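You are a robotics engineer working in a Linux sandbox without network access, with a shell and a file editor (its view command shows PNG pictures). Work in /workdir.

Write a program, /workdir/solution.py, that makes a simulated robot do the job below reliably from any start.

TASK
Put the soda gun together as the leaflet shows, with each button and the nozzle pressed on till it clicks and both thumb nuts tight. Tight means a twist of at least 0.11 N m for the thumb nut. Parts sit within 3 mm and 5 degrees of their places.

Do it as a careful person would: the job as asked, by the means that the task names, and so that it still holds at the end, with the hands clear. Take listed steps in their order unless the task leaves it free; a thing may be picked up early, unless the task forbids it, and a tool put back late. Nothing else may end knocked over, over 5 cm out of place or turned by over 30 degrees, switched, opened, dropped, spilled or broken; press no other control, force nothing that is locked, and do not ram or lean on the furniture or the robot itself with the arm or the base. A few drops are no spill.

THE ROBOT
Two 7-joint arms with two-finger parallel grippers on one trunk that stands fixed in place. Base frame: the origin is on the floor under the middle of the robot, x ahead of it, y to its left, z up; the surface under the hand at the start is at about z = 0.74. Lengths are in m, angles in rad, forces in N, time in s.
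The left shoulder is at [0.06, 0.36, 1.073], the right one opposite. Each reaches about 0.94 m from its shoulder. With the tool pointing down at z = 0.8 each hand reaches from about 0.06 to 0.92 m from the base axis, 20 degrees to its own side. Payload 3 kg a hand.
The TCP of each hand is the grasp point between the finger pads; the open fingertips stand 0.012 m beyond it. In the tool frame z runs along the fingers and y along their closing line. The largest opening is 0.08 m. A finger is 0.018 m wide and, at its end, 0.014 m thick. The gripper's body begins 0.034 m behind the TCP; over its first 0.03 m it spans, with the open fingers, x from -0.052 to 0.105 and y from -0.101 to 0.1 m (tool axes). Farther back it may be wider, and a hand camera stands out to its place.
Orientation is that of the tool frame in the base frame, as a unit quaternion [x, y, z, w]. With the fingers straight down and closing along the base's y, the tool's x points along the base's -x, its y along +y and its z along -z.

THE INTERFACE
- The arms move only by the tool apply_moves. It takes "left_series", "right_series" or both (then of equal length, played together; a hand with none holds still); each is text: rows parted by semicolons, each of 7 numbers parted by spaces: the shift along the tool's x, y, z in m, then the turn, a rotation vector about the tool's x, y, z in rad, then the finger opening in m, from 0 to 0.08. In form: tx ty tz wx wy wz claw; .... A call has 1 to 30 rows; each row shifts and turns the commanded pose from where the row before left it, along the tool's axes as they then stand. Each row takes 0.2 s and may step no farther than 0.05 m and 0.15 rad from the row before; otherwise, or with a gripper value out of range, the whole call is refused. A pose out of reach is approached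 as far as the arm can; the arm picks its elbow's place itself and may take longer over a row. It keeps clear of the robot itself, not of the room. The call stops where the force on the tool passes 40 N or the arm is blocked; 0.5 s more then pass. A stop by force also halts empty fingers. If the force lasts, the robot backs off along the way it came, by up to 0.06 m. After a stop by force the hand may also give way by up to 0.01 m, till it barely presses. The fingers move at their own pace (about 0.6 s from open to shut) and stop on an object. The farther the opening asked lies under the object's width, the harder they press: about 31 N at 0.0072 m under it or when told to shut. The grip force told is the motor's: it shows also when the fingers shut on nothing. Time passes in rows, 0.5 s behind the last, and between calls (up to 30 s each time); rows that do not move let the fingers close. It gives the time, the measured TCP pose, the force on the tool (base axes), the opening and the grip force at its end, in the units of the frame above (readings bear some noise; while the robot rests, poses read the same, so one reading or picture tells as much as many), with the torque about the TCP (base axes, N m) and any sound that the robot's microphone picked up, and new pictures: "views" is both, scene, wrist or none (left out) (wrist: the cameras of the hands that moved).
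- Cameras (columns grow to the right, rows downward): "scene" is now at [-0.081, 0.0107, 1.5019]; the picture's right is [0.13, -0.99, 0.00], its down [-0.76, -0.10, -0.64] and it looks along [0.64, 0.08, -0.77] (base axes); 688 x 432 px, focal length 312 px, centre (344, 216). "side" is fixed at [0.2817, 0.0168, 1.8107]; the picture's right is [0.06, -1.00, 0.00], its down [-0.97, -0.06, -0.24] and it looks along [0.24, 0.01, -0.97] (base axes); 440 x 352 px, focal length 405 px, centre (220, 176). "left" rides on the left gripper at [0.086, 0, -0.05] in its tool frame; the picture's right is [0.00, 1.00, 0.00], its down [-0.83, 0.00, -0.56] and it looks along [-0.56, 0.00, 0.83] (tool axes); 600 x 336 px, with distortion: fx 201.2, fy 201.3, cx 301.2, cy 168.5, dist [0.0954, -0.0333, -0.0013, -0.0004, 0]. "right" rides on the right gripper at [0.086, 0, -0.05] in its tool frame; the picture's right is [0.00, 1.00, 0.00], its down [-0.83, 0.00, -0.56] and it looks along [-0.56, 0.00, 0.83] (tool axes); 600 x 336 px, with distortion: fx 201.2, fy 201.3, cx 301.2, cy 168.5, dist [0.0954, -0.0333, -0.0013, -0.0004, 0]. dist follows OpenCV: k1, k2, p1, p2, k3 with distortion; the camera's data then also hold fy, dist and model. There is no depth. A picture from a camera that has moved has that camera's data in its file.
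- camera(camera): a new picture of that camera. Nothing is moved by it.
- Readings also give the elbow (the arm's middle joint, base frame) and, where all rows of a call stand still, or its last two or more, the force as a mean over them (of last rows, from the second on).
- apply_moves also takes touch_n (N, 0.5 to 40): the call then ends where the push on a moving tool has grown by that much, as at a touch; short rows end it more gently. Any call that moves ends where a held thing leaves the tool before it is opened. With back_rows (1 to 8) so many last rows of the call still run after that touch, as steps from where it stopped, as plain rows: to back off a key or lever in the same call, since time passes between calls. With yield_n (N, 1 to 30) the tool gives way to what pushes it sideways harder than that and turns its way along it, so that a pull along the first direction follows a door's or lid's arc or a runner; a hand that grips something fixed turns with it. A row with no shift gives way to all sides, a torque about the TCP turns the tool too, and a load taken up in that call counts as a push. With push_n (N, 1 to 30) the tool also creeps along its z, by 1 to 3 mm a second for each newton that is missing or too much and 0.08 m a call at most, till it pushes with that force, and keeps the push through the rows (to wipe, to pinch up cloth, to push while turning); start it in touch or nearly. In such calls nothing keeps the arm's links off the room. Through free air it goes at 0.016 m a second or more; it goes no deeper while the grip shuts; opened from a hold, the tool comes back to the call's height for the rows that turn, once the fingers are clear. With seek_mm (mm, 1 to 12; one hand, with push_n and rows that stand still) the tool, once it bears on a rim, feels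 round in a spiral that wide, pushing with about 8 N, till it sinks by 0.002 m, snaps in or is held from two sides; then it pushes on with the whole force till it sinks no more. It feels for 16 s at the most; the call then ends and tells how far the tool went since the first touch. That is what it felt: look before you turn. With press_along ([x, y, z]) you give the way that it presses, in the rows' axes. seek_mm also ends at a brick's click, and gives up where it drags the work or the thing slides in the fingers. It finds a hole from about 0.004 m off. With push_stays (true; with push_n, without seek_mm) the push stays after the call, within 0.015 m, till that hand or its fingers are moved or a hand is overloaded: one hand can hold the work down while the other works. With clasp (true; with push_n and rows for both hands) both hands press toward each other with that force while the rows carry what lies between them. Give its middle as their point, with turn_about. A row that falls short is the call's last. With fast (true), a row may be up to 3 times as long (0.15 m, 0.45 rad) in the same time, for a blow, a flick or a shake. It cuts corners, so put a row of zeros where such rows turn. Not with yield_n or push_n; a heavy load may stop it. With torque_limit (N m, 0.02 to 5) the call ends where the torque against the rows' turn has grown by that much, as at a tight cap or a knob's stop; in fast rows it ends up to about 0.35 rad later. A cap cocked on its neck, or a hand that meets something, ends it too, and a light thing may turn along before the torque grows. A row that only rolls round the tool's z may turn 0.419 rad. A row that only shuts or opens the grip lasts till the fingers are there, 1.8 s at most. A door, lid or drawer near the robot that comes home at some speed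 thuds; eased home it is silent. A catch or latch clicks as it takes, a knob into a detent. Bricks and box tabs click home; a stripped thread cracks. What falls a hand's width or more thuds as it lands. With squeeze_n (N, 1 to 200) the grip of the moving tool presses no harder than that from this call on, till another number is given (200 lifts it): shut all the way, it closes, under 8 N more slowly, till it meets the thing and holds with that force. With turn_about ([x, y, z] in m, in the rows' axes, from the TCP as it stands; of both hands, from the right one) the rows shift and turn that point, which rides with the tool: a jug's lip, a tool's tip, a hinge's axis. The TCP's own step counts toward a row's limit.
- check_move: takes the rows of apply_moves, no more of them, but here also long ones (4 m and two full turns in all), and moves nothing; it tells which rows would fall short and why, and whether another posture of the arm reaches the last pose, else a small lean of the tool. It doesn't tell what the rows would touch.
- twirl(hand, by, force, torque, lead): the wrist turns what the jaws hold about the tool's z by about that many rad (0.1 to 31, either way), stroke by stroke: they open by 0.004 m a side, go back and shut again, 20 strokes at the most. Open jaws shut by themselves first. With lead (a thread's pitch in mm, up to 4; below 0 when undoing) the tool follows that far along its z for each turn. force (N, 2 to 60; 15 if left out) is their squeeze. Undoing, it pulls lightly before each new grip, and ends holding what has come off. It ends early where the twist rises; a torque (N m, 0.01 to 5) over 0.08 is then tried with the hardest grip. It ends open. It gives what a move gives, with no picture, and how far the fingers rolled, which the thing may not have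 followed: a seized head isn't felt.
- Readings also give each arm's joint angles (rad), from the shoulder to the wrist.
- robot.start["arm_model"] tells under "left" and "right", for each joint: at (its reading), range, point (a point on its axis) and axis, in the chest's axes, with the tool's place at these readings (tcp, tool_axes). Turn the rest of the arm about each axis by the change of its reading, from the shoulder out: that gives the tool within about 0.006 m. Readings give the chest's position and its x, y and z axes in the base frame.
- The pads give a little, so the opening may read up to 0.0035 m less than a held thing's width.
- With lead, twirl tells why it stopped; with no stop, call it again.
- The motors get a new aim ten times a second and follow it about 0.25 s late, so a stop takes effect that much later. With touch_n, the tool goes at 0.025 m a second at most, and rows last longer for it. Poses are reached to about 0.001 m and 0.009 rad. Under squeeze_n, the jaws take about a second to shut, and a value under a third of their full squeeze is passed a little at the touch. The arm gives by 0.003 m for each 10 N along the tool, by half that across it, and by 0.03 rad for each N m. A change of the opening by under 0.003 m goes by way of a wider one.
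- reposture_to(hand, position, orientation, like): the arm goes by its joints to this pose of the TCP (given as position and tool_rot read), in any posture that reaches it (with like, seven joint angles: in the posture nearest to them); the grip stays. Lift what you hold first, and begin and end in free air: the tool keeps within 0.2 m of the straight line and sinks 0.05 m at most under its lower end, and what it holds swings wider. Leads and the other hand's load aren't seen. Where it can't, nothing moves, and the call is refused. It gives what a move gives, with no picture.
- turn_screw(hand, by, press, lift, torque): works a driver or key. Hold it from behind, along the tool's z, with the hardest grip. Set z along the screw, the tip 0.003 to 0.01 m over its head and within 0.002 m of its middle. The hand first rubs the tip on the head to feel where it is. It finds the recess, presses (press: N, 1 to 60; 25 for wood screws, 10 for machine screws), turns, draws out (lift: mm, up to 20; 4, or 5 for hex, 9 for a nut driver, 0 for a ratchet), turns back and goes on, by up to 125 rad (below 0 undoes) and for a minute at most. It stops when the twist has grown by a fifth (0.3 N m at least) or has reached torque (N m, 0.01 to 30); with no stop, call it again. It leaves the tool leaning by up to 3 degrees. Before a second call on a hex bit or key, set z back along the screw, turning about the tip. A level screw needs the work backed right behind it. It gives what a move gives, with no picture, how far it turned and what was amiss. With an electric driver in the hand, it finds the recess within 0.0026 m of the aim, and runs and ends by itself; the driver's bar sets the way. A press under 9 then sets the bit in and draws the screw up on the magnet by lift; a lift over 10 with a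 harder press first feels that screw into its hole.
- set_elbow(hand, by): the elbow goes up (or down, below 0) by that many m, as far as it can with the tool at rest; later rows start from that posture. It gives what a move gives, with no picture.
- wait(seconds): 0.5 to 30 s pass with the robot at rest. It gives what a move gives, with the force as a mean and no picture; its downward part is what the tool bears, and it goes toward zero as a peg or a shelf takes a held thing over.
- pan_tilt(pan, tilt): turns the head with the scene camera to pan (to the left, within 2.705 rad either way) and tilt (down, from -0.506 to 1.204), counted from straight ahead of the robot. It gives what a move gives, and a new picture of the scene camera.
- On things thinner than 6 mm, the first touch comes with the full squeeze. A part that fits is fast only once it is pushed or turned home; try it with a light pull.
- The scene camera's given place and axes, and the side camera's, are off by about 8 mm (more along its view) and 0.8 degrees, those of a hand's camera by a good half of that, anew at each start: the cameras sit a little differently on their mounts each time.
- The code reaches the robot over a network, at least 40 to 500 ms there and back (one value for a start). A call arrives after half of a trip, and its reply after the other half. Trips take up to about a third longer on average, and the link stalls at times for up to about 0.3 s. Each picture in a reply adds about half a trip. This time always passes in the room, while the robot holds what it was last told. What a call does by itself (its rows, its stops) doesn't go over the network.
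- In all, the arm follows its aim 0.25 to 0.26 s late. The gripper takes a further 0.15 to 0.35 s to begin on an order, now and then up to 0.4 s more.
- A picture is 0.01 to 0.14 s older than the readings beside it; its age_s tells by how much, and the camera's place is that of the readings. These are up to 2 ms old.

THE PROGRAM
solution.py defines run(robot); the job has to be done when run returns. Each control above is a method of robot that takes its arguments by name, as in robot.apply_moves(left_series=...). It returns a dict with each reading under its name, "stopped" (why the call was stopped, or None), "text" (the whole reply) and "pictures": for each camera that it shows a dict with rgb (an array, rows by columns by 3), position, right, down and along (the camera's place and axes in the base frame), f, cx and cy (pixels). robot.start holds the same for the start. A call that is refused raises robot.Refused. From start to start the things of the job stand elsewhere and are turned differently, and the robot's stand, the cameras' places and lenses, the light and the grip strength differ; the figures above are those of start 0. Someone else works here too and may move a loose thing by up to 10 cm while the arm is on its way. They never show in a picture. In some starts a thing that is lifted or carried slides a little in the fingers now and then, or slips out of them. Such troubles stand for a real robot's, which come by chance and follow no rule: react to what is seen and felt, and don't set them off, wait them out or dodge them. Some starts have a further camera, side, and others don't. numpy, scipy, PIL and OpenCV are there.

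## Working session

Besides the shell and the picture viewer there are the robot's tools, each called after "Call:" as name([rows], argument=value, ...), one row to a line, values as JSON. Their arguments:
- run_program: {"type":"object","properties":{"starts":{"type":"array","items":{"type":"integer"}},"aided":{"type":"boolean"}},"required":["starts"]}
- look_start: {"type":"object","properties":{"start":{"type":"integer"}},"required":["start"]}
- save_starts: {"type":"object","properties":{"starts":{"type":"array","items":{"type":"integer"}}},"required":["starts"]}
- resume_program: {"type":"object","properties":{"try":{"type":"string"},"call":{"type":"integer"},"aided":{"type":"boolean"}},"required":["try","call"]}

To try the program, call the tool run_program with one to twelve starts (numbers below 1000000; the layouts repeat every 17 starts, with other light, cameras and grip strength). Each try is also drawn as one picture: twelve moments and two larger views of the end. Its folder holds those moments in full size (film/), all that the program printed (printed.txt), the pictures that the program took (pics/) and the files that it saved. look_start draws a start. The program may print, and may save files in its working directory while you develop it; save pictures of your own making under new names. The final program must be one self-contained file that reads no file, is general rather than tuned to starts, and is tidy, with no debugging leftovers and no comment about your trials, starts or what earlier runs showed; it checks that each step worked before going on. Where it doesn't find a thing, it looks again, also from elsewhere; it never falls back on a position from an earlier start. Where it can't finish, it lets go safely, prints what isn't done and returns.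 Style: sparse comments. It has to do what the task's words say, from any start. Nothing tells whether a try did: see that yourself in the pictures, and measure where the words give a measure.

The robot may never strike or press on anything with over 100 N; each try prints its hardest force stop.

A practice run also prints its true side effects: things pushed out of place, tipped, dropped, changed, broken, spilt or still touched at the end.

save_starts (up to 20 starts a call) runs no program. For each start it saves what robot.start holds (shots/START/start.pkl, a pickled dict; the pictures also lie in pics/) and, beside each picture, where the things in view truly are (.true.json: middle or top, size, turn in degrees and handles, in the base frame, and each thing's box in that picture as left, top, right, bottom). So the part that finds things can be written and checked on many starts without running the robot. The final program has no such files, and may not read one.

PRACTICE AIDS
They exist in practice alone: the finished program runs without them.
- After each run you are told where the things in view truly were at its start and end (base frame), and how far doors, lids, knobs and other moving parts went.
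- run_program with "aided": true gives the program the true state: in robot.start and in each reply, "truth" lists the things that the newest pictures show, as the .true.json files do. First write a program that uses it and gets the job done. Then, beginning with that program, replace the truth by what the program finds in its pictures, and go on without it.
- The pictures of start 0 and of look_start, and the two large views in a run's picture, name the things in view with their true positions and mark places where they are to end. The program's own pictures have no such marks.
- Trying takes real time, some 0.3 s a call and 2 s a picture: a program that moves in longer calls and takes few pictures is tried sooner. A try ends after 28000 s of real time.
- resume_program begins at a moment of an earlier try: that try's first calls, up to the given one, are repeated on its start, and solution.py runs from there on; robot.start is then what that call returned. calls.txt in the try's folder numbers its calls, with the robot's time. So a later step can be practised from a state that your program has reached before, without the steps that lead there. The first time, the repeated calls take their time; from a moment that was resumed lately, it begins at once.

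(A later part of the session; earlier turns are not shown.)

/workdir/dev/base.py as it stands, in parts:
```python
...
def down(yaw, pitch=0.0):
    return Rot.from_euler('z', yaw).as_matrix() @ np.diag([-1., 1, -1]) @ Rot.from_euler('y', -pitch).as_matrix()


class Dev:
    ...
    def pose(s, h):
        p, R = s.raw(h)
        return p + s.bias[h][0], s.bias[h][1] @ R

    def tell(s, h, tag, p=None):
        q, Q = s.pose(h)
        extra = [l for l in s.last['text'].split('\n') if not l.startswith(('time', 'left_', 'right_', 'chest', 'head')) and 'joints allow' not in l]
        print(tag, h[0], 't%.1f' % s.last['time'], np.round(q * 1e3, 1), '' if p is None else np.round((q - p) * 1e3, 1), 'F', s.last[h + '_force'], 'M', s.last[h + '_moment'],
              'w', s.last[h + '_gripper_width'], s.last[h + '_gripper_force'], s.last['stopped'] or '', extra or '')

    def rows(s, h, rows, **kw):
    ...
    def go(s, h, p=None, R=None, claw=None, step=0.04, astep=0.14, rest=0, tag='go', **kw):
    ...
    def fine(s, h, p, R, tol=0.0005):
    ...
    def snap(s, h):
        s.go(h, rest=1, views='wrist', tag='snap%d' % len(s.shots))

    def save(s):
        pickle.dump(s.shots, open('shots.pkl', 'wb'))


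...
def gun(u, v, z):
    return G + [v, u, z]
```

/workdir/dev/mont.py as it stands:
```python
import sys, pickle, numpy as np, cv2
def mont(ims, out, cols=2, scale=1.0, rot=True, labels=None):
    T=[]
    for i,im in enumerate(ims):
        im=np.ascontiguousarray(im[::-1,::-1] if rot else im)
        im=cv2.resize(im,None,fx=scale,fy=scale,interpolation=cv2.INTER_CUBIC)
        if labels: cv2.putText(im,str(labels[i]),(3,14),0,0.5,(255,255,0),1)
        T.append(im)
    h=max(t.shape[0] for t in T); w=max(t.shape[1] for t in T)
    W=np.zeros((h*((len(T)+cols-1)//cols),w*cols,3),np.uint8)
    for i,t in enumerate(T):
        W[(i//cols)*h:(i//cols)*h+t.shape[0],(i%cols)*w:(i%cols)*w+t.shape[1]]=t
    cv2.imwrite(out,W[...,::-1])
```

Call:
run_program(starts=[0])

```text
start 0: the program ran to its end; ended at 100 s after 71 calls; force stops 3, the hardest at 41 N; side effects: none; picture: runs/005_start0/film.png
truly, at the start (base frame, m): button plate middle [0.462, -0.129, 0.744], turned 44.0 degrees; red button middle [0.605, 0.223, 0.748], turned -165.0 degrees; green button middle [0.584, 0.318, 0.748], turned -169.0 degrees; blue button middle [0.399, 0.192, 0.748], turned -44.0 degrees; yellow button middle [0.61, 0.161, 0.748], turned 143.0 degrees; white button middle [0.568, -0.019, 0.748], turned -17.0 degrees; orange button middle [0.761, 0.128, 0.748], turned 58.0 degrees; thumb nut middle [0.504, 0.139, 0.75], turned 176.0 degrees; thumb nut middle [0.598, -0.077, 0.75], turned 75.0 degrees; nozzle middle [0.682, 0.234, 0.765], turned -167.0 degrees; nozzle rest middle [0.686, 0.226, 0.747], turned -69.0 degrees; yellow dasher middle [0.573, 0.493, 0.776], turned 90.0 degrees; dust cap middle [0.658, 0.505, 0.75], turned 90.0 degrees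; red dasher middle [0.573, 0.551, 0.776], turned 90.0 degrees; dust cap middle [0.718, 0.505, 0.75], turned 90.0 degrees; dust cap middle [0.658, 0.565, 0.75], turned 90.0 degrees
truly, at the end (base frame, m): button plate middle [0.462, -0.129, 0.744], turned 44.0 degrees; red button middle [0.605, 0.223, 0.748], turned -165.0 degrees; green button middle [0.584, 0.318, 0.748], turned -169.0 degrees; blue button middle [0.399, 0.192, 0.748], turned -44.0 degrees; yellow button middle [0.67, 0.046, 0.816], turned 145.0 degrees; white button middle [0.67, 0.02, 0.816], turned 30.0 degrees; orange button middle [0.761, 0.128, 0.748], turned 58.0 degrees; thumb nut middle [0.504, 0.139, 0.75], turned 176.0 degrees; thumb nut middle [0.598, -0.077, 0.75], turned 75.0 degrees; nozzle middle [0.682, 0.234, 0.765], turned -167.0 degrees; nozzle rest middle [0.686, 0.226, 0.747], turned -69.0 degrees; leaflet middle [0.932, -0.13, 0.873], turned -86.0 degrees; red dasher middle [0.573, 0.551, 0.776], turned 90.0 degrees; yellow dasher middle [0.573, 0.493, 0.776], turned 90.0 degrees; purple dasher middle [0.573, 0.609, 0.776], turned 90.0 degrees; drying block middle [0.573, 0.58, 0.75], turned -90.0 degrees
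.  -18.5] F [0.8, 0.4, -0.7] M [0.0, 0.01, -0.04] w 0.0221 0.1  ['stops so far: 3, the hardest at 41 N']
snap4 r t60.1 [667.6  43.9 852.5] [ 0.  -0.   0.5] F [0.2, -0.1, 0.1] M [0.01, -0.01, 0.0] w 0.0221 0.0  ['stops so far: 3, the hardest at 41 N']
fine3 r t68.5 [567.8 -18.7 780. ] [0.1 0.5 0. ] F [0.1, -0.7, -0.2] M [-0.03, 0.02, -0.02] w 0.0303 0.0  ['stops so far: 3, the hardest at 41 N']
fine2 r t73.3 [567.3 -19.3 756.4] [-0.4 -0.1 -0.1] F [0.7, 0.5, -0.1] M [0.02, 0.0, -0.05] w 0.0303 0.1  ['stops so far: 3, the hardest at 41 N']
shut r t75.0 [567.1 -19.  756.2] [-0.2  0.3 -0.2] F [0.3, -0.6, 0.3] M [0.02, 0.01, 0.0] w 0.0147 30.4  ['stops so far: 3, the hardest at 41 N']
go r t78.3 [671.4  17.4 873.5] [ 1.4 -2.5  3. ] F [-0.1, 0.1, -0.3] M [-0.03, -0.06, 0.01] w 0.0147 31.3  ['stops so far: 3, the hardest at 41 N']
fine5 r t86.8 [670.1  22.1 834.8] [0.1 0.2 0.3] F [0.9, -0.1, -0.5] M [0.01, -0.02, 0.01] w 0.0147 30.5  ['stops so far: 3, the hardest at 41 N']
touch r t87.9 [670.5  22.1 834.8] [ 0.5  0.2 14.3] F [0.4, -0.8, -0.6] M [-0.03, 0.02, 0.03] w 0.0147 30.8 stopped in row 2 (right hand): the force on the tool changed by as much as was asked; the commanded pose now lies on the row's line, as far along as the tool got ['stops so far: 3, the hardest at 41 N', "stopped in row 2 (right hand): the force on the tool changed by as much as was asked; the commanded pose now lies on the row's line, as far along as the tool got"]
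seek r t94.9 [669.8  18.6 824.2]  F [-0.2, 0.8, 0.1] M [0.01, -0.02, -0.01] w 0.0147 30.8 stopped in row 3 (right hand): it sank and bears again, or is held from two sides; the commanded pose is now the measured one ['the right tool went since the first touch: [-0.0005, -0.0034, -0.0058]', 'heard: snap', 'stops so far: 3, the hardest at 41 N', 'stopped in row 3 (right hand): it sank and bears again, or is held from two sides; the commanded pose is now the measured one']
snap8 r t95.9 [669.9  18.8 824.4] [0.  0.2 0.2] F [-0.2, 0.2, 0.7] M [0.01, -0.02, -0.02] w 0.0147 30.3  ['stops so far: 3, the hardest at 41 N']
go r t97.6 [669.9  18.8 824.4] [0. 0. 0.] F [0.6, -0.4, -0.1] M [0.0, -0.01, -0.04] w 0.0221 0.0  ['stops so far: 3, the hardest at 41 N']
go r t98.7 [670.8  20.6 868.9] [ 0.7  0.7 -1.6] F [-0.6, -0.3, -0.4] M [0.0, 0.0, 0.0] w 0.0221 0.0  ['stops so far: 3, the hardest at 41 N']
snap9 r t99.7 [671.6  20.9 869.9] [0.8 0.3 1. ] F [0.7, 0.1, 0.2] M [-0.03, 0.0, 0.03] w 0.0221 0.1  ['stops so far: 3, the hardest at 41 N']
```

```bash
cd /workdir; cat runs/005_start0/printed.txt;  python3 -c "
import sys; sys.path.insert(0,'dev')
from mont import *
S=pickle.load(open('runs/005_start0/shots.pkl','rb'))
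mont([s['pic']['rgb'][130:,170:430] for s in S],'v/a.png',5,1.2,labels=list(range(40)))
"
```

```text
go l t2.2 [ 400.4  547.5 1050.1] [ 0.4 -2.5  0.1] F [-0.4, -0.4, 0.4] M [0.02, -0.01, 0.02] w 0.0802 0.0  
fine5 r t15.6 [610.  161.6 779.8] [-0.1  0.7 -0.2] F [-0.3, -1.3, 0.2] M [0.04, 0.02, 0.01] w 0.0303 0.0  
fine5 r t25.2 [608.9 165.2 761.5] [-1.2  4.3  5. ] F [-2.6, 21.9, 19.8] M [-2.57, -1.29, 1.17] w 0.0303 0.0  ['stops so far: 2, the hardest at 41 N']
shut r t26.9 [609.  165.3 761.6] [0.1 0.1 0.1] F [-1.0, 21.9, 20.5] M [-2.53, -1.11, 1.3] w 0.0144 31.1  ['stops so far: 2, the hardest at 41 N']
go r t29.6 [669.6  48.3 869.3] [-0.5  2.4 -1.2] F [0.5, 1.1, -0.2] M [0.01, 0.02, -0.01] w 0.0144 31.0  ['stops so far: 3, the hardest at 41 N']
fine4 r t37.0 [670.1  45.9 834.9] [0.1 0.  0.4] F [0.4, 0.0, 4.1] M [0.02, -0.03, -0.02] w 0.0144 31.5  ['stops so far: 3, the hardest at 41 N']
step r t38.3 [669.7  45.9 834.8]  F [0.8, 0.1, 8.0] M [0.01, -0.04, -0.01] w 0.0144 31.1  ['stops so far: 3, the hardest at 41 N']
step r t39.5 [669.8  46.2 834.7]  F [0.3, 1.0, 9.1] M [0.0, -0.04, 0.0] w 0.0144 31.3  ['stops so far: 3, the hardest at 41 N']
step r t40.8 [670.6  46.1 834.2]  F [1.5, 1.8, 10.9] M [0.01, -0.01, 0.0] w 0.0144 30.8  ['stops so far: 3, the hardest at 41 N']
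step r t42.0 [671.7  46.8 829.6]  F [7.4, 7.5, 2.1] M [0.07, -0.13, -0.03] w 0.0144 30.6  ['heard: snap', 'stops so far: 3, the hardest at 41 N']
step r t43.2 [672.   47.  829.2]  F [5.5, 6.1, 4.9] M [0.0, -0.04, -0.04] w 0.0144 31.0  ['stops so far: 3, the hardest at 41 N']
step r t44.5 [672.   46.9 829.3]  F [8.0, 6.2, 5.2] M [0.04, -0.14, -0.03] w 0.0144 30.3  ['stops so far: 3, the hardest at 41 N']
step r t45.7 [672.   46.9 829.3]  F [6.3, 4.9, 9.4] M [0.02, -0.1, -0.03] w 0.0144 30.6  ['stops so far: 3, the hardest at 41 N']
step r t47.0 [671.9  47.  829.2]  F [3.5, 3.1, 14.4] M [0.04, -0.06, 0.0] w 0.0144 31.0  ['stops so far: 3, the hardest at 41 N']
step r t48.2 [671.9  47.  829.2]  F [3.5, 2.8, 15.5] M [0.0, -0.01, 0.0] w 0.0144 30.8  ['stops so far: 3, the hardest at 41 N']
step r t49.5 [671.9  47.1 829.2]  F [2.0, 2.7, 18.7] M [-0.02, -0.01, -0.06] w 0.0144 30.9  ['stops so far: 3, the hardest at 41 N']
step r t50.7 [671.8  47.1 829.2]  F [4.3, 0.9, 18.0] M [-0.07, -0.03, -0.01] w 0.0144 31.2  ['stops so far: 3, the hardest at 41 N']
step r t51.9 [671.8  47.1 829.1]  F [3.0, 0.7, 21.8] M [-0.03, 0.01, 0.0] w 0.0144 31.1  ['stops so far: 3, the hardest at 41 N']
step r t53.2 [671.8  47.1 829.1]  F [2.2, 0.7, 24.2] M [-0.06, -0.01, 0.05] w 0.0144 31.3  ['stops so far: 3, the hardest at 41 N']
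step r t54.4 [671.9  47.  828.8]  F [2.2, 0.9, 25.3] M [-0.04, 0.03, -0.01] w 0.0144 31.4  ['stops so far: 3, the hardest at 41 N']
snap3 r t55.5 [671.9  47.  828.9] [-0.1 -0.   0.1] F [2.2, 0.2, 25.2] M [-0.01, 0.04, -0.02] w 0.0144 30.9  ['stops so far: 3, the hardest at 41 N']
go r t58.0 [671.9  47.  828.9] [0. 0. 0.] F [-0.6, 0.4, 0.2] M [-0.05, 0.0, -0.02] w 0.0221 0.0  ['stops so far: 3, the hardest at 41 N']
go r t59.0 [667.6  43.9 852. ] [ -2.5  -2.  -18.5] F [0.8, 0.4, -0.7] M [0.0, 0.01, -0.04] w 0.0221 0.1  ['stops so far: 3, the hardest at 41 N']
snap4 r t60.1 [667.6  43.9 852.5] [ 0.  -0.   0.5] F [0.2, -0.1, 0.1] M [0.01, -0.01, 0.0] w 0.0221 0.0  ['stops so far: 3, the hardest at 41 N']
fine3 r t68.5 [567.8 -18.7 780. ] [0.1 0.5 0. ] F [0.1, -0.7, -0.2] M [-0.03, 0.02, -0.02] w 0.0303 0.0  ['stops so far: 3, the hardest at 41 N']
fine2 r t73.3 [567.3 -19.3 756.4] [-0.4 -0.1 -0.1] F [0.7, 0.5, -0.1] M [0.02, 0.0, -0.05] w 0.0303 0.1  ['stops so far: 3, the hardest at 41 N']
shut r t75.0 [567.1 -19.  756.2] [-0.2  0.3 -0.2] F [0.3, -0.6, 0.3] M [0.02, 0.01, 0.0] w 0.0147 30.4  ['stops so far: 3, the hardest at 41 N']
go r t78.3 [671.4  17.4 873.5] [ 1.4 -2.5  3. ] F [-0.1, 0.1, -0.3] M [-0.03, -0.06, 0.01] w 0.0147 31.3  ['stops so far: 3, the hardest at 41 N']
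fine5 r t86.8 [670.1  22.1 834.8] [0.1 0.2 0.3] F [0.9, -0.1, -0.5] M [0.01, -0.02, 0.01] w 0.0147 30.5  ['stops so far: 3, the hardest at 41 N']
touch r t87.9 [670.5  22.1 834.8] [ 0.5  0.2 14.3] F [0.4, -0.8, -0.6] M [-0.03, 0.02, 0.03] w 0.0147 30.8 stopped in row 2 (right hand): the force on the tool changed by as much as was asked; the commanded pose now lies on the row's line, as far along as the tool got ['stops so far: 3, the hardest at 41 N', "stopped in row 2 (right hand): the force on the tool changed by as much as was asked; the commanded pose now lies on the row's line, as far along as the tool got"]
seek r t94.9 [669.8  18.6 824.2]  F [-0.2, 0.8, 0.1] M [0.01, -0.02, -0.01] w 0.0147 30.8 stopped in row 3 (right hand): it sank and bears again, or is held from two sides; the commanded pose is now the measured one ['the right tool went since the first touch: [-0.0005, -0.0034, -0.0058]', 'heard: snap', 'stops so far: 3, the hardest at 41 N', 'stopped in row 3 (right hand): it sank and bears again, or is held from two sides; the commanded pose is now the measured one']
snap8 r t95.9 [669.9  18.8 824.4] [0.  0.2 0.2] F [-0.2, 0.2, 0.7] M [0.01, -0.02, -0.02] w 0.0147 30.3  ['stops so far: 3, the hardest at 41 N']
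go r t97.6 [669.9  18.8 824.4] [0. 0. 0.] F [0.6, -0.4, -0.1] M [0.0, -0.01, -0.04] w 0.0221 0.0  ['stops so far: 3, the hardest at 41 N']
go r t98.7 [670.8  20.6 868.9] [ 0.7  0.7 -1.6] F [-0.6, -0.3, -0.4] M [0.0, 0.0, 0.0] w 0.0221 0.0  ['stops so far: 3, the hardest at 41 N']
snap9 r t99.7 [671.6  20.9 869.9] [0.8 0.3 1. ] F [0.7, 0.1, 0.2] M [-0.03, 0.0, 0.03] w 0.0221 0.1  ['stops so far: 3, the hardest at 41 N']
```

View /workdir/v/a.png

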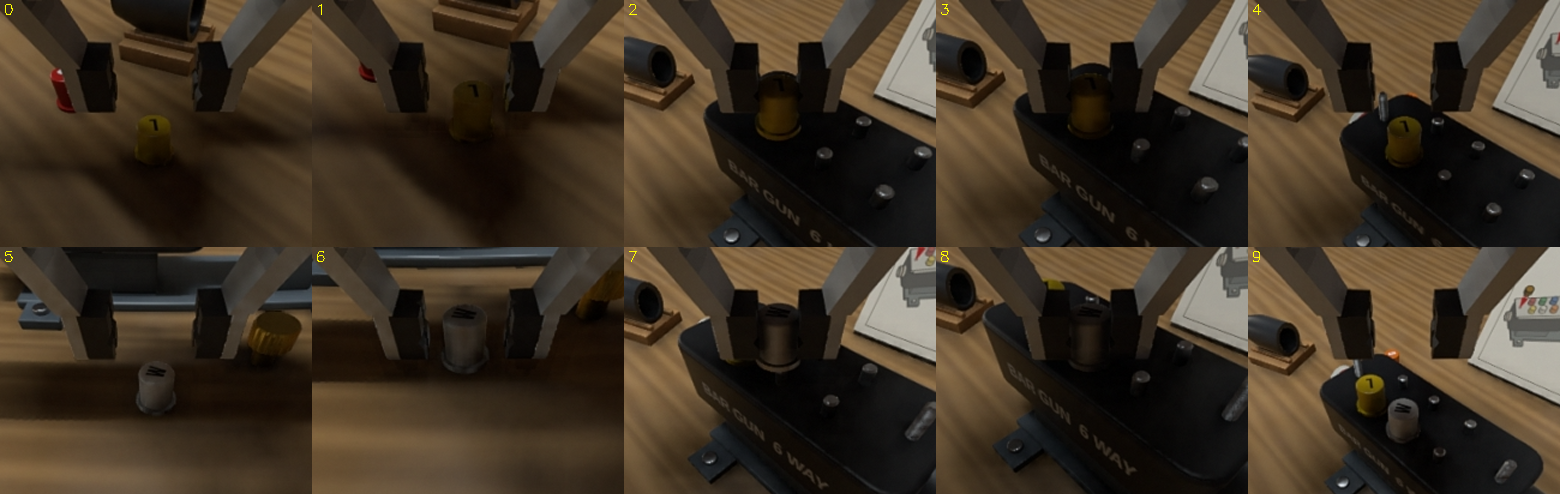

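```bash
cd /workdir; tail -2 runs/005_start0/calls.txt; python3 - <<'EOF'
s=open('dev/base.py').read()
s=s.replace("and 'joints allow' not in l]","and 'joints allow' not in l and not l.startswith('stop')]").replace("s.last['stopped'] or ''","(s.last['stopped'] or '')[20:120]")
open('dev/base.py','w').write(s)
import json,glob
for f in glob.glob('shots/*/pics/*.true.json'):
    for t in json.load(open(f))['things']:
        if t['name'] in('leaflet','drying block'): print(f[:9],{k:v for k,v in t.items() if k!='box'})
EOF
cat > dev/e5.py <<'EOF'

def run(robot):
    d = Dev(robot)
    h = 'right'
    yaw = 0.771
    c = [0.4621, -0.1289]
    d.go(h, c + [0.88], down(yaw), claw=0.075, tag='')
    d.fine(h, c + [0.80], down(yaw))
    d.fine(h, c + [0.7555], down(yaw))
    d.go(h, claw=0, rest=2, tag='shut')
    d.go(h, c + [0.88], down(yaw), tag='')
    R = down(np.pi / 2)
    d.go(h, gun(0, 0, .14), R)
    d.fine(h, gun(0, 0, .066 + .015 + .02), R)
    d.rows(h, [[0] * 7] * 3, push_n=10, seek_mm=3)
    d.tell(h, 'seek')
    d.snap(h)
    d.go(h, claw=0.072, rest=2)
    d.go(h, gun(0, 0, .14), R)
    d.snap(h)
    c = [0.5037, 0.1386]
    d.go(h, c + [0.88], down(0), claw=0.04, tag='')
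    d.fine(h, c + [0.79], down(0))
    d.fine(h, c + [0.759], down(0))
    d.go(h, claw=0, rest=2, tag='shut')
    d.go(h, c + [0.88], down(0), tag='')
    d.go(h, gun(0.055, 0, .14), R)
    d.fine(h, gun(0.055, 0, .082 + .0185 + .004), R)
    d.rows(h, [[0] * 7] * 3, push_n=6, seek_mm=3)
    d.tell(h, 'seek')
    d.snap(h)
    for i in range(5):
        d.last = robot.twirl(hand=h, by=12, force=15, torque=0.14, lead=0.8)
        d.claw[h] = d.last[h + '_gripper_width']
        d.tell(h, 'twirl')
        d.snap(h)
    d.go(h, gun(0.055, 0, .14))
    d.go(h, [0.5, -0.3, 1.0], down(0))
    h = 'left'
    yaw = 1.9065 - np.pi
    c = [0.682 + 0.003, 0.2337 - 0.008]
    d.go(h, c + [0.88], down(yaw), claw=0.05, tag='')
    d.fine(h, c + [0.80], down(yaw))
    d.fine(h, c + [0.769], down(yaw))
    d.go(h, claw=0, rest=2, tag='shut')
    d.snap(h)
    d.go(h, c + [0.88], down(yaw), tag='')
    R = down(-np.pi / 2)
    d.go(h, gun(0.12, 0, .14), R)
    d.fine(h, gun(0.082 + 0.0185 + 0.006, 0, .047 + 0.003), R)
    d.rows(h, [[0] * 7] * 3, push_n=20, seek_mm=3, press_along=[-1, 0, 0])
    d.tell(h, 'seek')
    d.snap(h)
    d.go(h, claw=0.05, rest=2)
    d.go(h, d.pose(h)[0] + [0, 0, .06], R)
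    d.snap(h)
    d.save()
EOF
cat dev/base.py dev/e5.py > solution.py
```

```text
70 98.7 s apply_moves
71 99.7 s apply_moves
shots/9/p {'name': 'drying block', 'centre': [0.623, 0.43, 0.75], 'size': [0.218, 0.048, 0.02], 'yaw': -90.0, 'tilt': 0, 'foot_top_z': [0.74, 0.76]}
shots/9/p {'name': 'drying block', 'centre': [0.623, 0.43, 0.75], 'size': [0.218, 0.048, 0.02], 'yaw': -90.0, 'tilt': 0, 'foot_top_z': [0.74, 0.76]}
shots/9/p {'name': 'drying block', 'centre': [0.623, 0.43, 0.75], 'size': [0.218, 0.048, 0.02], 'yaw': -90.0, 'tilt': 0, 'foot_top_z': [0.74, 0.76]}
shots/9/p {'name': 'drying block', 'centre': [0.623, 0.43, 0.75], 'size': [0.218, 0.048, 0.02], 'yaw': -90.0, 'tilt': 0, 'foot_top_z': [0.74, 0.76]}
shots/2/p {'name': 'drying block', 'centre': [0.623, 0.58, 0.75], 'size': [0.218, 0.048, 0.02], 'yaw': -90.0, 'tilt': 0, 'foot_top_z': [0.74, 0.76]}
shots/2/p {'name': 'drying block', 'centre': [0.623, 0.58, 0.75], 'size': [0.218, 0.048, 0.02], 'yaw': -90.0, 'tilt': 0, 'foot_top_z': [0.74, 0.76]}
shots/2/p {'name': 'drying block', 'centre': [0.623, 0.58, 0.75], 'size': [0.218, 0.048, 0.02], 'yaw': -90.0, 'tilt': 0, 'foot_top_z': [0.74, 0.76]}
shots/2/p {'name': 'drying block', 'centre': [0.623, 0.58, 0.75], 'size': [0.218, 0.048, 0.02], 'yaw': -90.0, 'tilt': 0, 'foot_top_z': [0.74, 0.76]}
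shots/11/ {'name': 'drying block', 'centre': [0.623, 0.58, 0.75], 'size': [0.218, 0.048, 0.02], 'yaw': -90.0, 'tilt': 0, 'foot_top_z': [0.74, 0.76]}
shots/11/ {'name': 'drying block', 'centre': [0.623, 0.58, 0.75], 'size': [0.218, 0.048, 0.02], 'yaw': -90.0, 'tilt': 0, 'foot_top_z': [0.74, 0.76]}
shots/11/ {'name': 'drying block', 'centre': [0.623, 0.58, 0.75], 'size': [0.218, 0.048, 0.02], 'yaw': -90.0, 'tilt': 0, 'foot_top_z': [0.74, 0.76]}
shots/11/ {'name': 'drying block', 'centre': [0.623, 0.58, 0.75], 'size': [0.218, 0.048, 0.02], 'yaw': -90.0, 'tilt': 0, 'foot_top_z': [0.74, 0.76]}
shots/13/ {'name': 'drying block', 'centre': [0.623, 0.43, 0.75], 'size': [0.218, 0.048, 0.02], 'yaw': -90.0, 'tilt': 0, 'foot_top_z': [0.74, 0.76]}
shots/13/ {'name': 'drying block', 'centre': [0.623, 0.43, 0.75], 'size': [0.218, 0.048, 0.02], 'yaw': -90.0, 'tilt': 0, 'foot_top_z': [0.74, 0.76]}
shots/13/ {'name': 'drying block', 'centre': [0.623, 0.43, 0.75], 'size': [0.218, 0.048, 0.02], 'yaw': -90.0, 'tilt': 0, 'foot_top_z': [0.74, 0.76]}
shots/13/ {'name': 'drying block', 'centre': [0.623, 0.43, 0.75], 'size': [0.218, 0.048, 0.02], 'yaw': -90.0, 'tilt': 0, 'foot_top_z': [0.74, 0.76]}
shots/6/p {'name': 'leaflet', 'centre': [0.88, -0.011, 0.873], 'size': [0.42, 0.193, 0.265], 'yaw': -91.0, 'tilt': 0, 'foot_top_z': [0.74, 1.005]}
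shots/6/p {'name': 'leaflet', 'centre': [0.88, -0.011, 0.873], 'size': [0.42, 0.193, 0.265], 'yaw': -91.0, 'tilt': 0, 'foot_top_z': [0.74, 1.005]}
shots/6/p {'name': 'leaflet', 'centre': [0.88, -0.011, 0.873], 'size': [0.42, 0.193, 0.265], 'yaw': -91.0, 'tilt': 0, 'foot_top_z': [0.74, 1.005]}
shots/6/p {'name': 'leaflet', 'centre': [0.88, -0.011, 0.873], 'size': [0.42, 0.193, 0.265], 'yaw': -91.0, 'tilt': 0, 'foot_top_z': [0.74, 1.005]}
shots/14/ {'name': 'drying block', 'centre': [0.573, 0.58, 0.75], 'size': [0.218, 0.048, 0.02], 'yaw': -90.0, 'tilt': 0, 'foot_top_z': [0.74, 0.76]}
shots/14/ {'name': 'drying block', 'centre': [0.573, 0.58, 0.75], 'size': [0.218, 0.048, 0.02], 'yaw': -90.0, 'tilt': 0, 'foot_top_z': [0.74, 0.76]}
shots/14/ {'name': 'drying block', 'centre': [0.573, 0.58, 0.75], 'size': [0.218, 0.048, 0.02], 'yaw': -90.0, 'tilt': 0, 'foot_top_z': [0.74, 0.76]}
shots/14/ {'name': 'drying block', 'centre': [0.573, 0.58, 0.75], 'size': [0.218, 0.048, 0.02], 'yaw': -90.0, 'tilt': 0, 'foot_top_z': [0.74, 0.76]}
shots/10/ {'name': 'leaflet', 'centre': [0.811, -0.147, 0.873], 'size': [0.42, 0.193, 0.265], 'yaw': -91.0, 'tilt': 0, 'foot_top_z': [0.74, 1.005]}
shots/10/ {'name': 'leaflet', 'centre': [0.811, -0.147, 0.873], 'size': [0.42, 0.193, 0.265], 'yaw': -91.0, 'tilt': 0, 'foot_top_z': [0.74, 1.005]}
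shots/10/ {'name': 'leaflet', 'centre': [0.811, -0.147, 0.873], 'size': [0.42, 0.193, 0.265], 'yaw': -91.0, 'tilt': 0, 'foot_top_z': [0.74, 1.005]}
shots/10/ {'name': 'leaflet', 'centre': [0.811, -0.147, 0.873], 'size': [0.42, 0.193, 0.265], 'yaw': -91.0, 'tilt': 0, 'foot_top_z': [0.74, 1.005]}
shots/15/ {'name': 'leaflet', 'centre': [0.868, -0.17, 0.873], 'size': [0.42, 0.193, 0.265], 'yaw': -95.0, 'tilt': 0, 'foot_top_z': [0.74, 1.005]}
shots/15/ {'name': 'leaflet', 'centre': [0.868, -0.17, 0.873], 'size': [0.42, 0.193, 0.265], 'yaw': -95.0, 'tilt': 0, 'foot_top_z': [0.74, 1.005]}
shots/15/ {'name': 'leaflet', 'centre': [0.868, -0.17, 0.873], 'size': [0.42, 0.193, 0.265], 'yaw': -95.0, 'tilt': 0, 'foot_top_z': [0.74, 1.005]}
shots/15/ {'name': 'leaflet', 'centre': [0.868, -0.17, 0.873], 'size': [0.42, 0.193, 0.265], 'yaw': -95.0, 'tilt': 0, 'foot_top_z': [0.74, 1.005]}
```

Call:
resume_program(try="005_start0", call=71)

```text
start 0: the program ran to its end; ended at 472 s after 79 calls; force stops 6, the hardest at 48 N; side effects: none; picture: runs/006_start0/film.png
truly, at the start (base frame, m): button plate middle [0.462, -0.129, 0.744], turned 44.0 degrees; red button middle [0.605, 0.223, 0.748], turned -165.0 degrees; green button middle [0.584, 0.318, 0.748], turned -169.0 degrees; blue button middle [0.399, 0.192, 0.748], turned -44.0 degrees; yellow button middle [0.61, 0.161, 0.748], turned 143.0 degrees; white button middle [0.568, -0.019, 0.748], turned -17.0 degrees; orange button middle [0.761, 0.128, 0.748], turned 58.0 degrees; thumb nut middle [0.504, 0.139, 0.75], turned 176.0 degrees; thumb nut middle [0.598, -0.077, 0.75], turned 75.0 degrees; nozzle middle [0.682, 0.234, 0.765], turned -167.0 degrees; nozzle rest middle [0.686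, 0.226, 0.747], turned -69.0 degrees; yellow dasher middle [0.573, 0.493, 0.776], turned 90.0 degrees; dust cap middle [0.658, 0.505, 0.75], turned 90.0 degrees; red dasher middle [0.573, 0.551, 0.776], turned 90.0 degrees; dust cap middle [0.718, 0.505, 0.75], turned 90.0 degrees; dust cap middle [0.658, 0.565, 0.75], turned 90.0 degrees
truly, at the end (base frame, m): button plate middle [0.422, -0.176, 0.744], turned 44.0 degrees; red button middle [0.605, 0.223, 0.748], turned -165.0 degrees; green button middle [0.584, 0.318, 0.748], turned -169.0 degrees; blue button middle [0.399, 0.192, 0.748], turned -44.0 degrees; yellow button middle [0.67, 0.046, 0.816], turned 148.0 degrees; white button middle [0.67, 0.02, 0.816], turned 30.0 degrees; orange button middle [0.761, 0.128, 0.748], turned 58.0 degrees; thumb nut middle [0.683, 0.075, 0.825], turned -93.0 degrees; thumb nut middle [0.598, -0.077, 0.75], turned 75.0 degrees; nozzle middle [0.689, 0.138, 0.756], turned 0.0 degrees; nozzle rest middle [0.685, 0.225, 0.747], turned -70.0 degrees; leaflet middle [0.932, -0.13, 0.873], turned -86.0 degrees; yellow dasher middle [0.573, 0.493, 0.776], turned 90.0 degrees
3 0.1  
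go r t431.4 [681.9  74.3 879.5] [-1.2 -0.6 -1. ] F [0.1, 0.3, -1.4] M [-0.04, -0.01, 0.01] w 0.033 0.0  
go r t435.7 [ 584.  -103.9  945.7] [ 84.  196.1 -54.3] F [0.2, 0.1, -0.8] M [0.01, -0.01, -0.01] w 0.033 0.1 ight hand): the arm was blocked (upper arm on something outside); the commanded pose is now the meas ['right hand out of reach, approached as far as the arm can: row 12 (row 12: joint 7 at its end (1 is at the shoulder); short by 0.009 m and 0.07 rad)', 'the right upper arm leant on something, up to 70 N', 'hardest press of base, trunk or arm so far: 57 N']
fine2 l t443.8 [685.2 225.8 800. ] [ 0.2  0.1 -0. ] F [-0.1, -0.1, -0.2] M [-0.03, 0.02, -0.02] w 0.0501 0.1  ['hardest press of base, trunk or arm so far: 57 N']
fine1 l t447.4 [684.8 225.6 769.2] [-0.2 -0.1  0.2] F [-0.3, -0.4, 0.2] M [0.01, 0.04, 0.02] w 0.0501 0.0  ['hardest press of base, trunk or arm so far: 57 N']
shut l t449.3 [684.8 225.6 769.3] [0.  0.  0.1] F [-0.2, -0.5, -0.3] M [-0.02, 0.01, -0.03] w 0.0303 30.3  ['hardest press of base, trunk or arm so far: 57 N']
snap16 l t450.3 [684.9 225.3 769.1] [ 0.1 -0.3 -0.2] F [-0.6, -0.5, 0.7] M [-0.02, 0.02, -0.03] w 0.0303 31.3  ['hardest press of base, trunk or arm so far: 57 N']
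go l t452.9 [680.4 138.4 883.8] [-2.7 -1.5  3.3] F [-0.5, 0.6, -0.6] M [0.0, 0.02, -0.02] w 0.0303 30.5  ['hardest press of base, trunk or arm so far: 57 N']
fine5 l t463.2 [682.9 126.5 790.7] [-0.2  0.1  0.2] F [-3.4, -1.2, 8.7] M [-0.4, -0.16, -0.2] w 0.0303 31.1  ['hardest press of base, trunk or arm so far: 57 N']
seek l t466.1 [682.7 118.  791.3]  F [-0.3, 2.1, 1.6] M [-0.65, -0.43, -0.19] w 0.0303 31.0 ft hand): it sank and bears again, or is held from two sides; the commanded pose is now the measured ['the left tool went since the first touch: [-0.0009, -0.0062, 0.0008]', 'hardest press of base, trunk or arm so far: 57 N']
snap18 l t467.2 [682.9 117.9 791.3] [ 0.2 -0.1 -0.1] F [4.3, -1.2, -2.3] M [-0.11, -0.1, 0.1] w 0.0303 31.3  ['hardest press of base, trunk or arm so far: 57 N']
go l t469.3 [683.  117.9 791.4] [0.1 0.  0.1] F [-0.8, -0.6, 0.2] M [-0.03, 0.02, -0.03] w 0.0505 0.0  ['hardest press of base, trunk or arm so far: 57 N']
go l t470.3 [682.9 116.1 852.7] [-0.1 -1.8  1.3] F [0.5, 0.0, 0.5] M [0.02, 0.0, 0.02] w 0.0505 0.1  ['hardest press of base, trunk or arm so far: 57 N']
snap19 l t471.4 [682.7 116.1 852.6] [-0.2  0.  -0.1] F [-0.4, 1.2, -0.2] M [-0.02, 0.0, 0.02] w 0.0505 0.0  ['hardest press of base, trunk or arm so far: 57 N']
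```

```bash
cd /workdir; head -27 runs/006_start0/printed.txt | cut -c1-420;  python3 -c "
import sys; sys.path.insert(0,'dev')
from mont import *
S=pickle.load(open('runs/006_start0/shots.pkl','rb'))
I=[0,1,2,3,4,7,8,9,13,14,16,17,18,19]
mont([S[i]['pic']['rgb'][100:,120:480] for i in I],'v/a.png',4,1.0,labels=I)
"
```

```text
fine2 r t107.3 [ 462.  -129.2  799.4] [-0.1 -0.3 -0.6] F [0.2, 1.1, 0.1] M [-0.02, -0.02, -0.02] w 0.0749 0.0  
fine5 r t116.8 [ 463.9 -127.9  761.8] [1.8 1.  6.3] F [-4.6, -1.6, 15.4] M [0.46, 0.61, 0.04] w 0.0752 0.9  
shut r t118.7 [ 464.7 -126.1  762.1] [0.8 1.8 0.3] F [-2.6, 2.9, 17.5] M [0.14, 0.27, -0.07] w 0.0001 24.8  
go r t122.0 [681.   20.2 878.9] [-2.   0.3 -1.6] F [-0.4, 0.0, 0.5] M [-0.05, 0.03, 0.03] w 0.0001 24.2  
fine4 r t129.3 [682.9  19.6 840.7] [-0.1 -0.3 -0.8] F [-0.1, -0.3, -0.4] M [0.01, 0.01, 0.0] w 0.0001 23.9  
seek r t141.1 [675.1  21.5 838.5]  F [1.7, -1.9, 8.7] M [-0.06, 0.07, 0.02] w 0.0001 23.6  ['the right tool went since the first touch: [-0.0078, 0.002, 0.0001]']
snap3 r t142.2 [675.4  21.5 838.4] [ 0.3 -0.  -0.1] F [1.0, -2.5, 8.2] M [-0.06, 0.01, 0.03] w 0.0001 24.4  
go r t144.5 [675.3  21.5 838.5] [-0.1  0.   0.1] F [0.8, 0.2, 0.2] M [-0.05, 0.01, 0.02] w 0.0717 0.1  
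go r t145.6 [680.   21.  875.5] [-3.   1.1 -5. ] F [0.3, -0.5, 0.6] M [-0.04, 0.0, -0.02] w 0.0717 0.0  
snap4 r t146.6 [680.3  21.3 875.8] [0.3 0.3 0.3] F [0.1, 0.4, 0.4] M [0.02, -0.01, -0.01] w 0.0717 0.0  
fine0 r t152.4 [503.3 138.8 790.3] [-0.4  0.2  0.3] F [-0.2, -0.2, 0.4] M [-0.02, 0.0, 0.05] w 0.0401 0.1  
fine0 r t154.8 [503.5 139.  759. ] [-0.2  0.4 -0. ] F [0.6, 0.5, 0.0] M [-0.01, -0.01, 0.0] w 0.0401 0.0  
shut r t156.5 [503.5 139.  758.8] [ 0.   0.  -0.2] F [-0.2, -0.4, -0.3] M [0.01, 0.04, 0.0] w 0.021 31.0  
go r t161.0 [684.3  74.8 880.2] [ 1.2 -0.1 -0.3] F [-0.4, 0.2, -0.1] M [-0.01, -0.02, -0.05] w 0.0209 30.9  
fine3 r t167.1 [683.   75.3 845.3] [-0.1  0.4  0.3] F [0.5, 0.2, -0.3] M [-0.01, 0.0, 0.01] w 0.0209 31.4  
seek r t184.7 [683.1  74.1 838.7]  F [-2.7, -2.3, 6.3] M [0.08, 0.04, -0.01] w 0.0209 31.4  ['the right tool went since the first touch: [0.0, -0.0008, -0.0007]']
snap8 r t185.8 [683.1  74.3 838.6] [ 0.   0.2 -0.1] F [-3.1, -2.3, 4.6] M [0.04, 0.02, 0.01] w 0.0209 31.0  
twirl r t202.1 [684.   74.5 838.2]  F [0.7, 0.4, 0.1] M [0.03, 0.01, 0.01] w 0.0333 0.0 st rose to the torque asked for ['fingers rolled: 1.902', 'strokes: 3']
snap9 r t203.1 [683.8  74.6 838.2] [-0.2  0.2  0. ] F [-0.1, -0.4, 0.4] M [0.0, 0.01, 0.0] w 0.0333 0.0  
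twirl r t272.2 [682.5  74.5 838. ]  F [-0.5, 1.1, 0.0] M [0.0, 0.02, 0.0] w 0.034 0.1  ['fingers rolled: 12.008', 'strokes: 8']
snap10 r t273.3 [682.3  74.5 838. ] [-0.2 -0.  -0. ] F [-0.8, 0.2, -0.9] M [0.02, -0.02, 0.0] w 0.034 0.1  
twirl r t341.1 [682.8  74.4 837.7]  F [0.2, 0.3, 0.1] M [-0.02, 0.02, -0.01] w 0.0339 0.0  ['fingers rolled: 12.008', 'strokes: 8']
snap11 r t342.2 [683.3  74.5 837.8] [0.5 0.1 0.2] F [-0.4, -1.3, 0.6] M [0.04, -0.07, -0.02] w 0.0339 0.1  
twirl r t415.9 [683.8  74.6 838.5]  F [0.6, -0.8, 0.1] M [0.04, -0.02, -0.02] w 0.033 0.0 st rose to the torque asked for ['fingers rolled: 9.844', 'strokes: 9']
snap12 r t416.9 [683.8  74.7 838.7] [-0.   0.1  0.2] F [0.1, -0.3, -0.2] M [0.0, -0.03, 0.05] w 0.033 0.0  
twirl r t429.2 [683.6  74.7 838.7]  F [0.3, 0.2, 0.5] M [0.01, 0.0, -0.01] w 0.033 0.0 st rose to the torque asked for ['fingers rolled: 0.035', 'strokes: 2']
snap13 r t430.3 [683.6  74.4 838.9] [-0.  -0.4  0.2] F [0.1, -0.4, 0.6] M [0.0, -0.03, 0.0] w 0.033 0.1  
```

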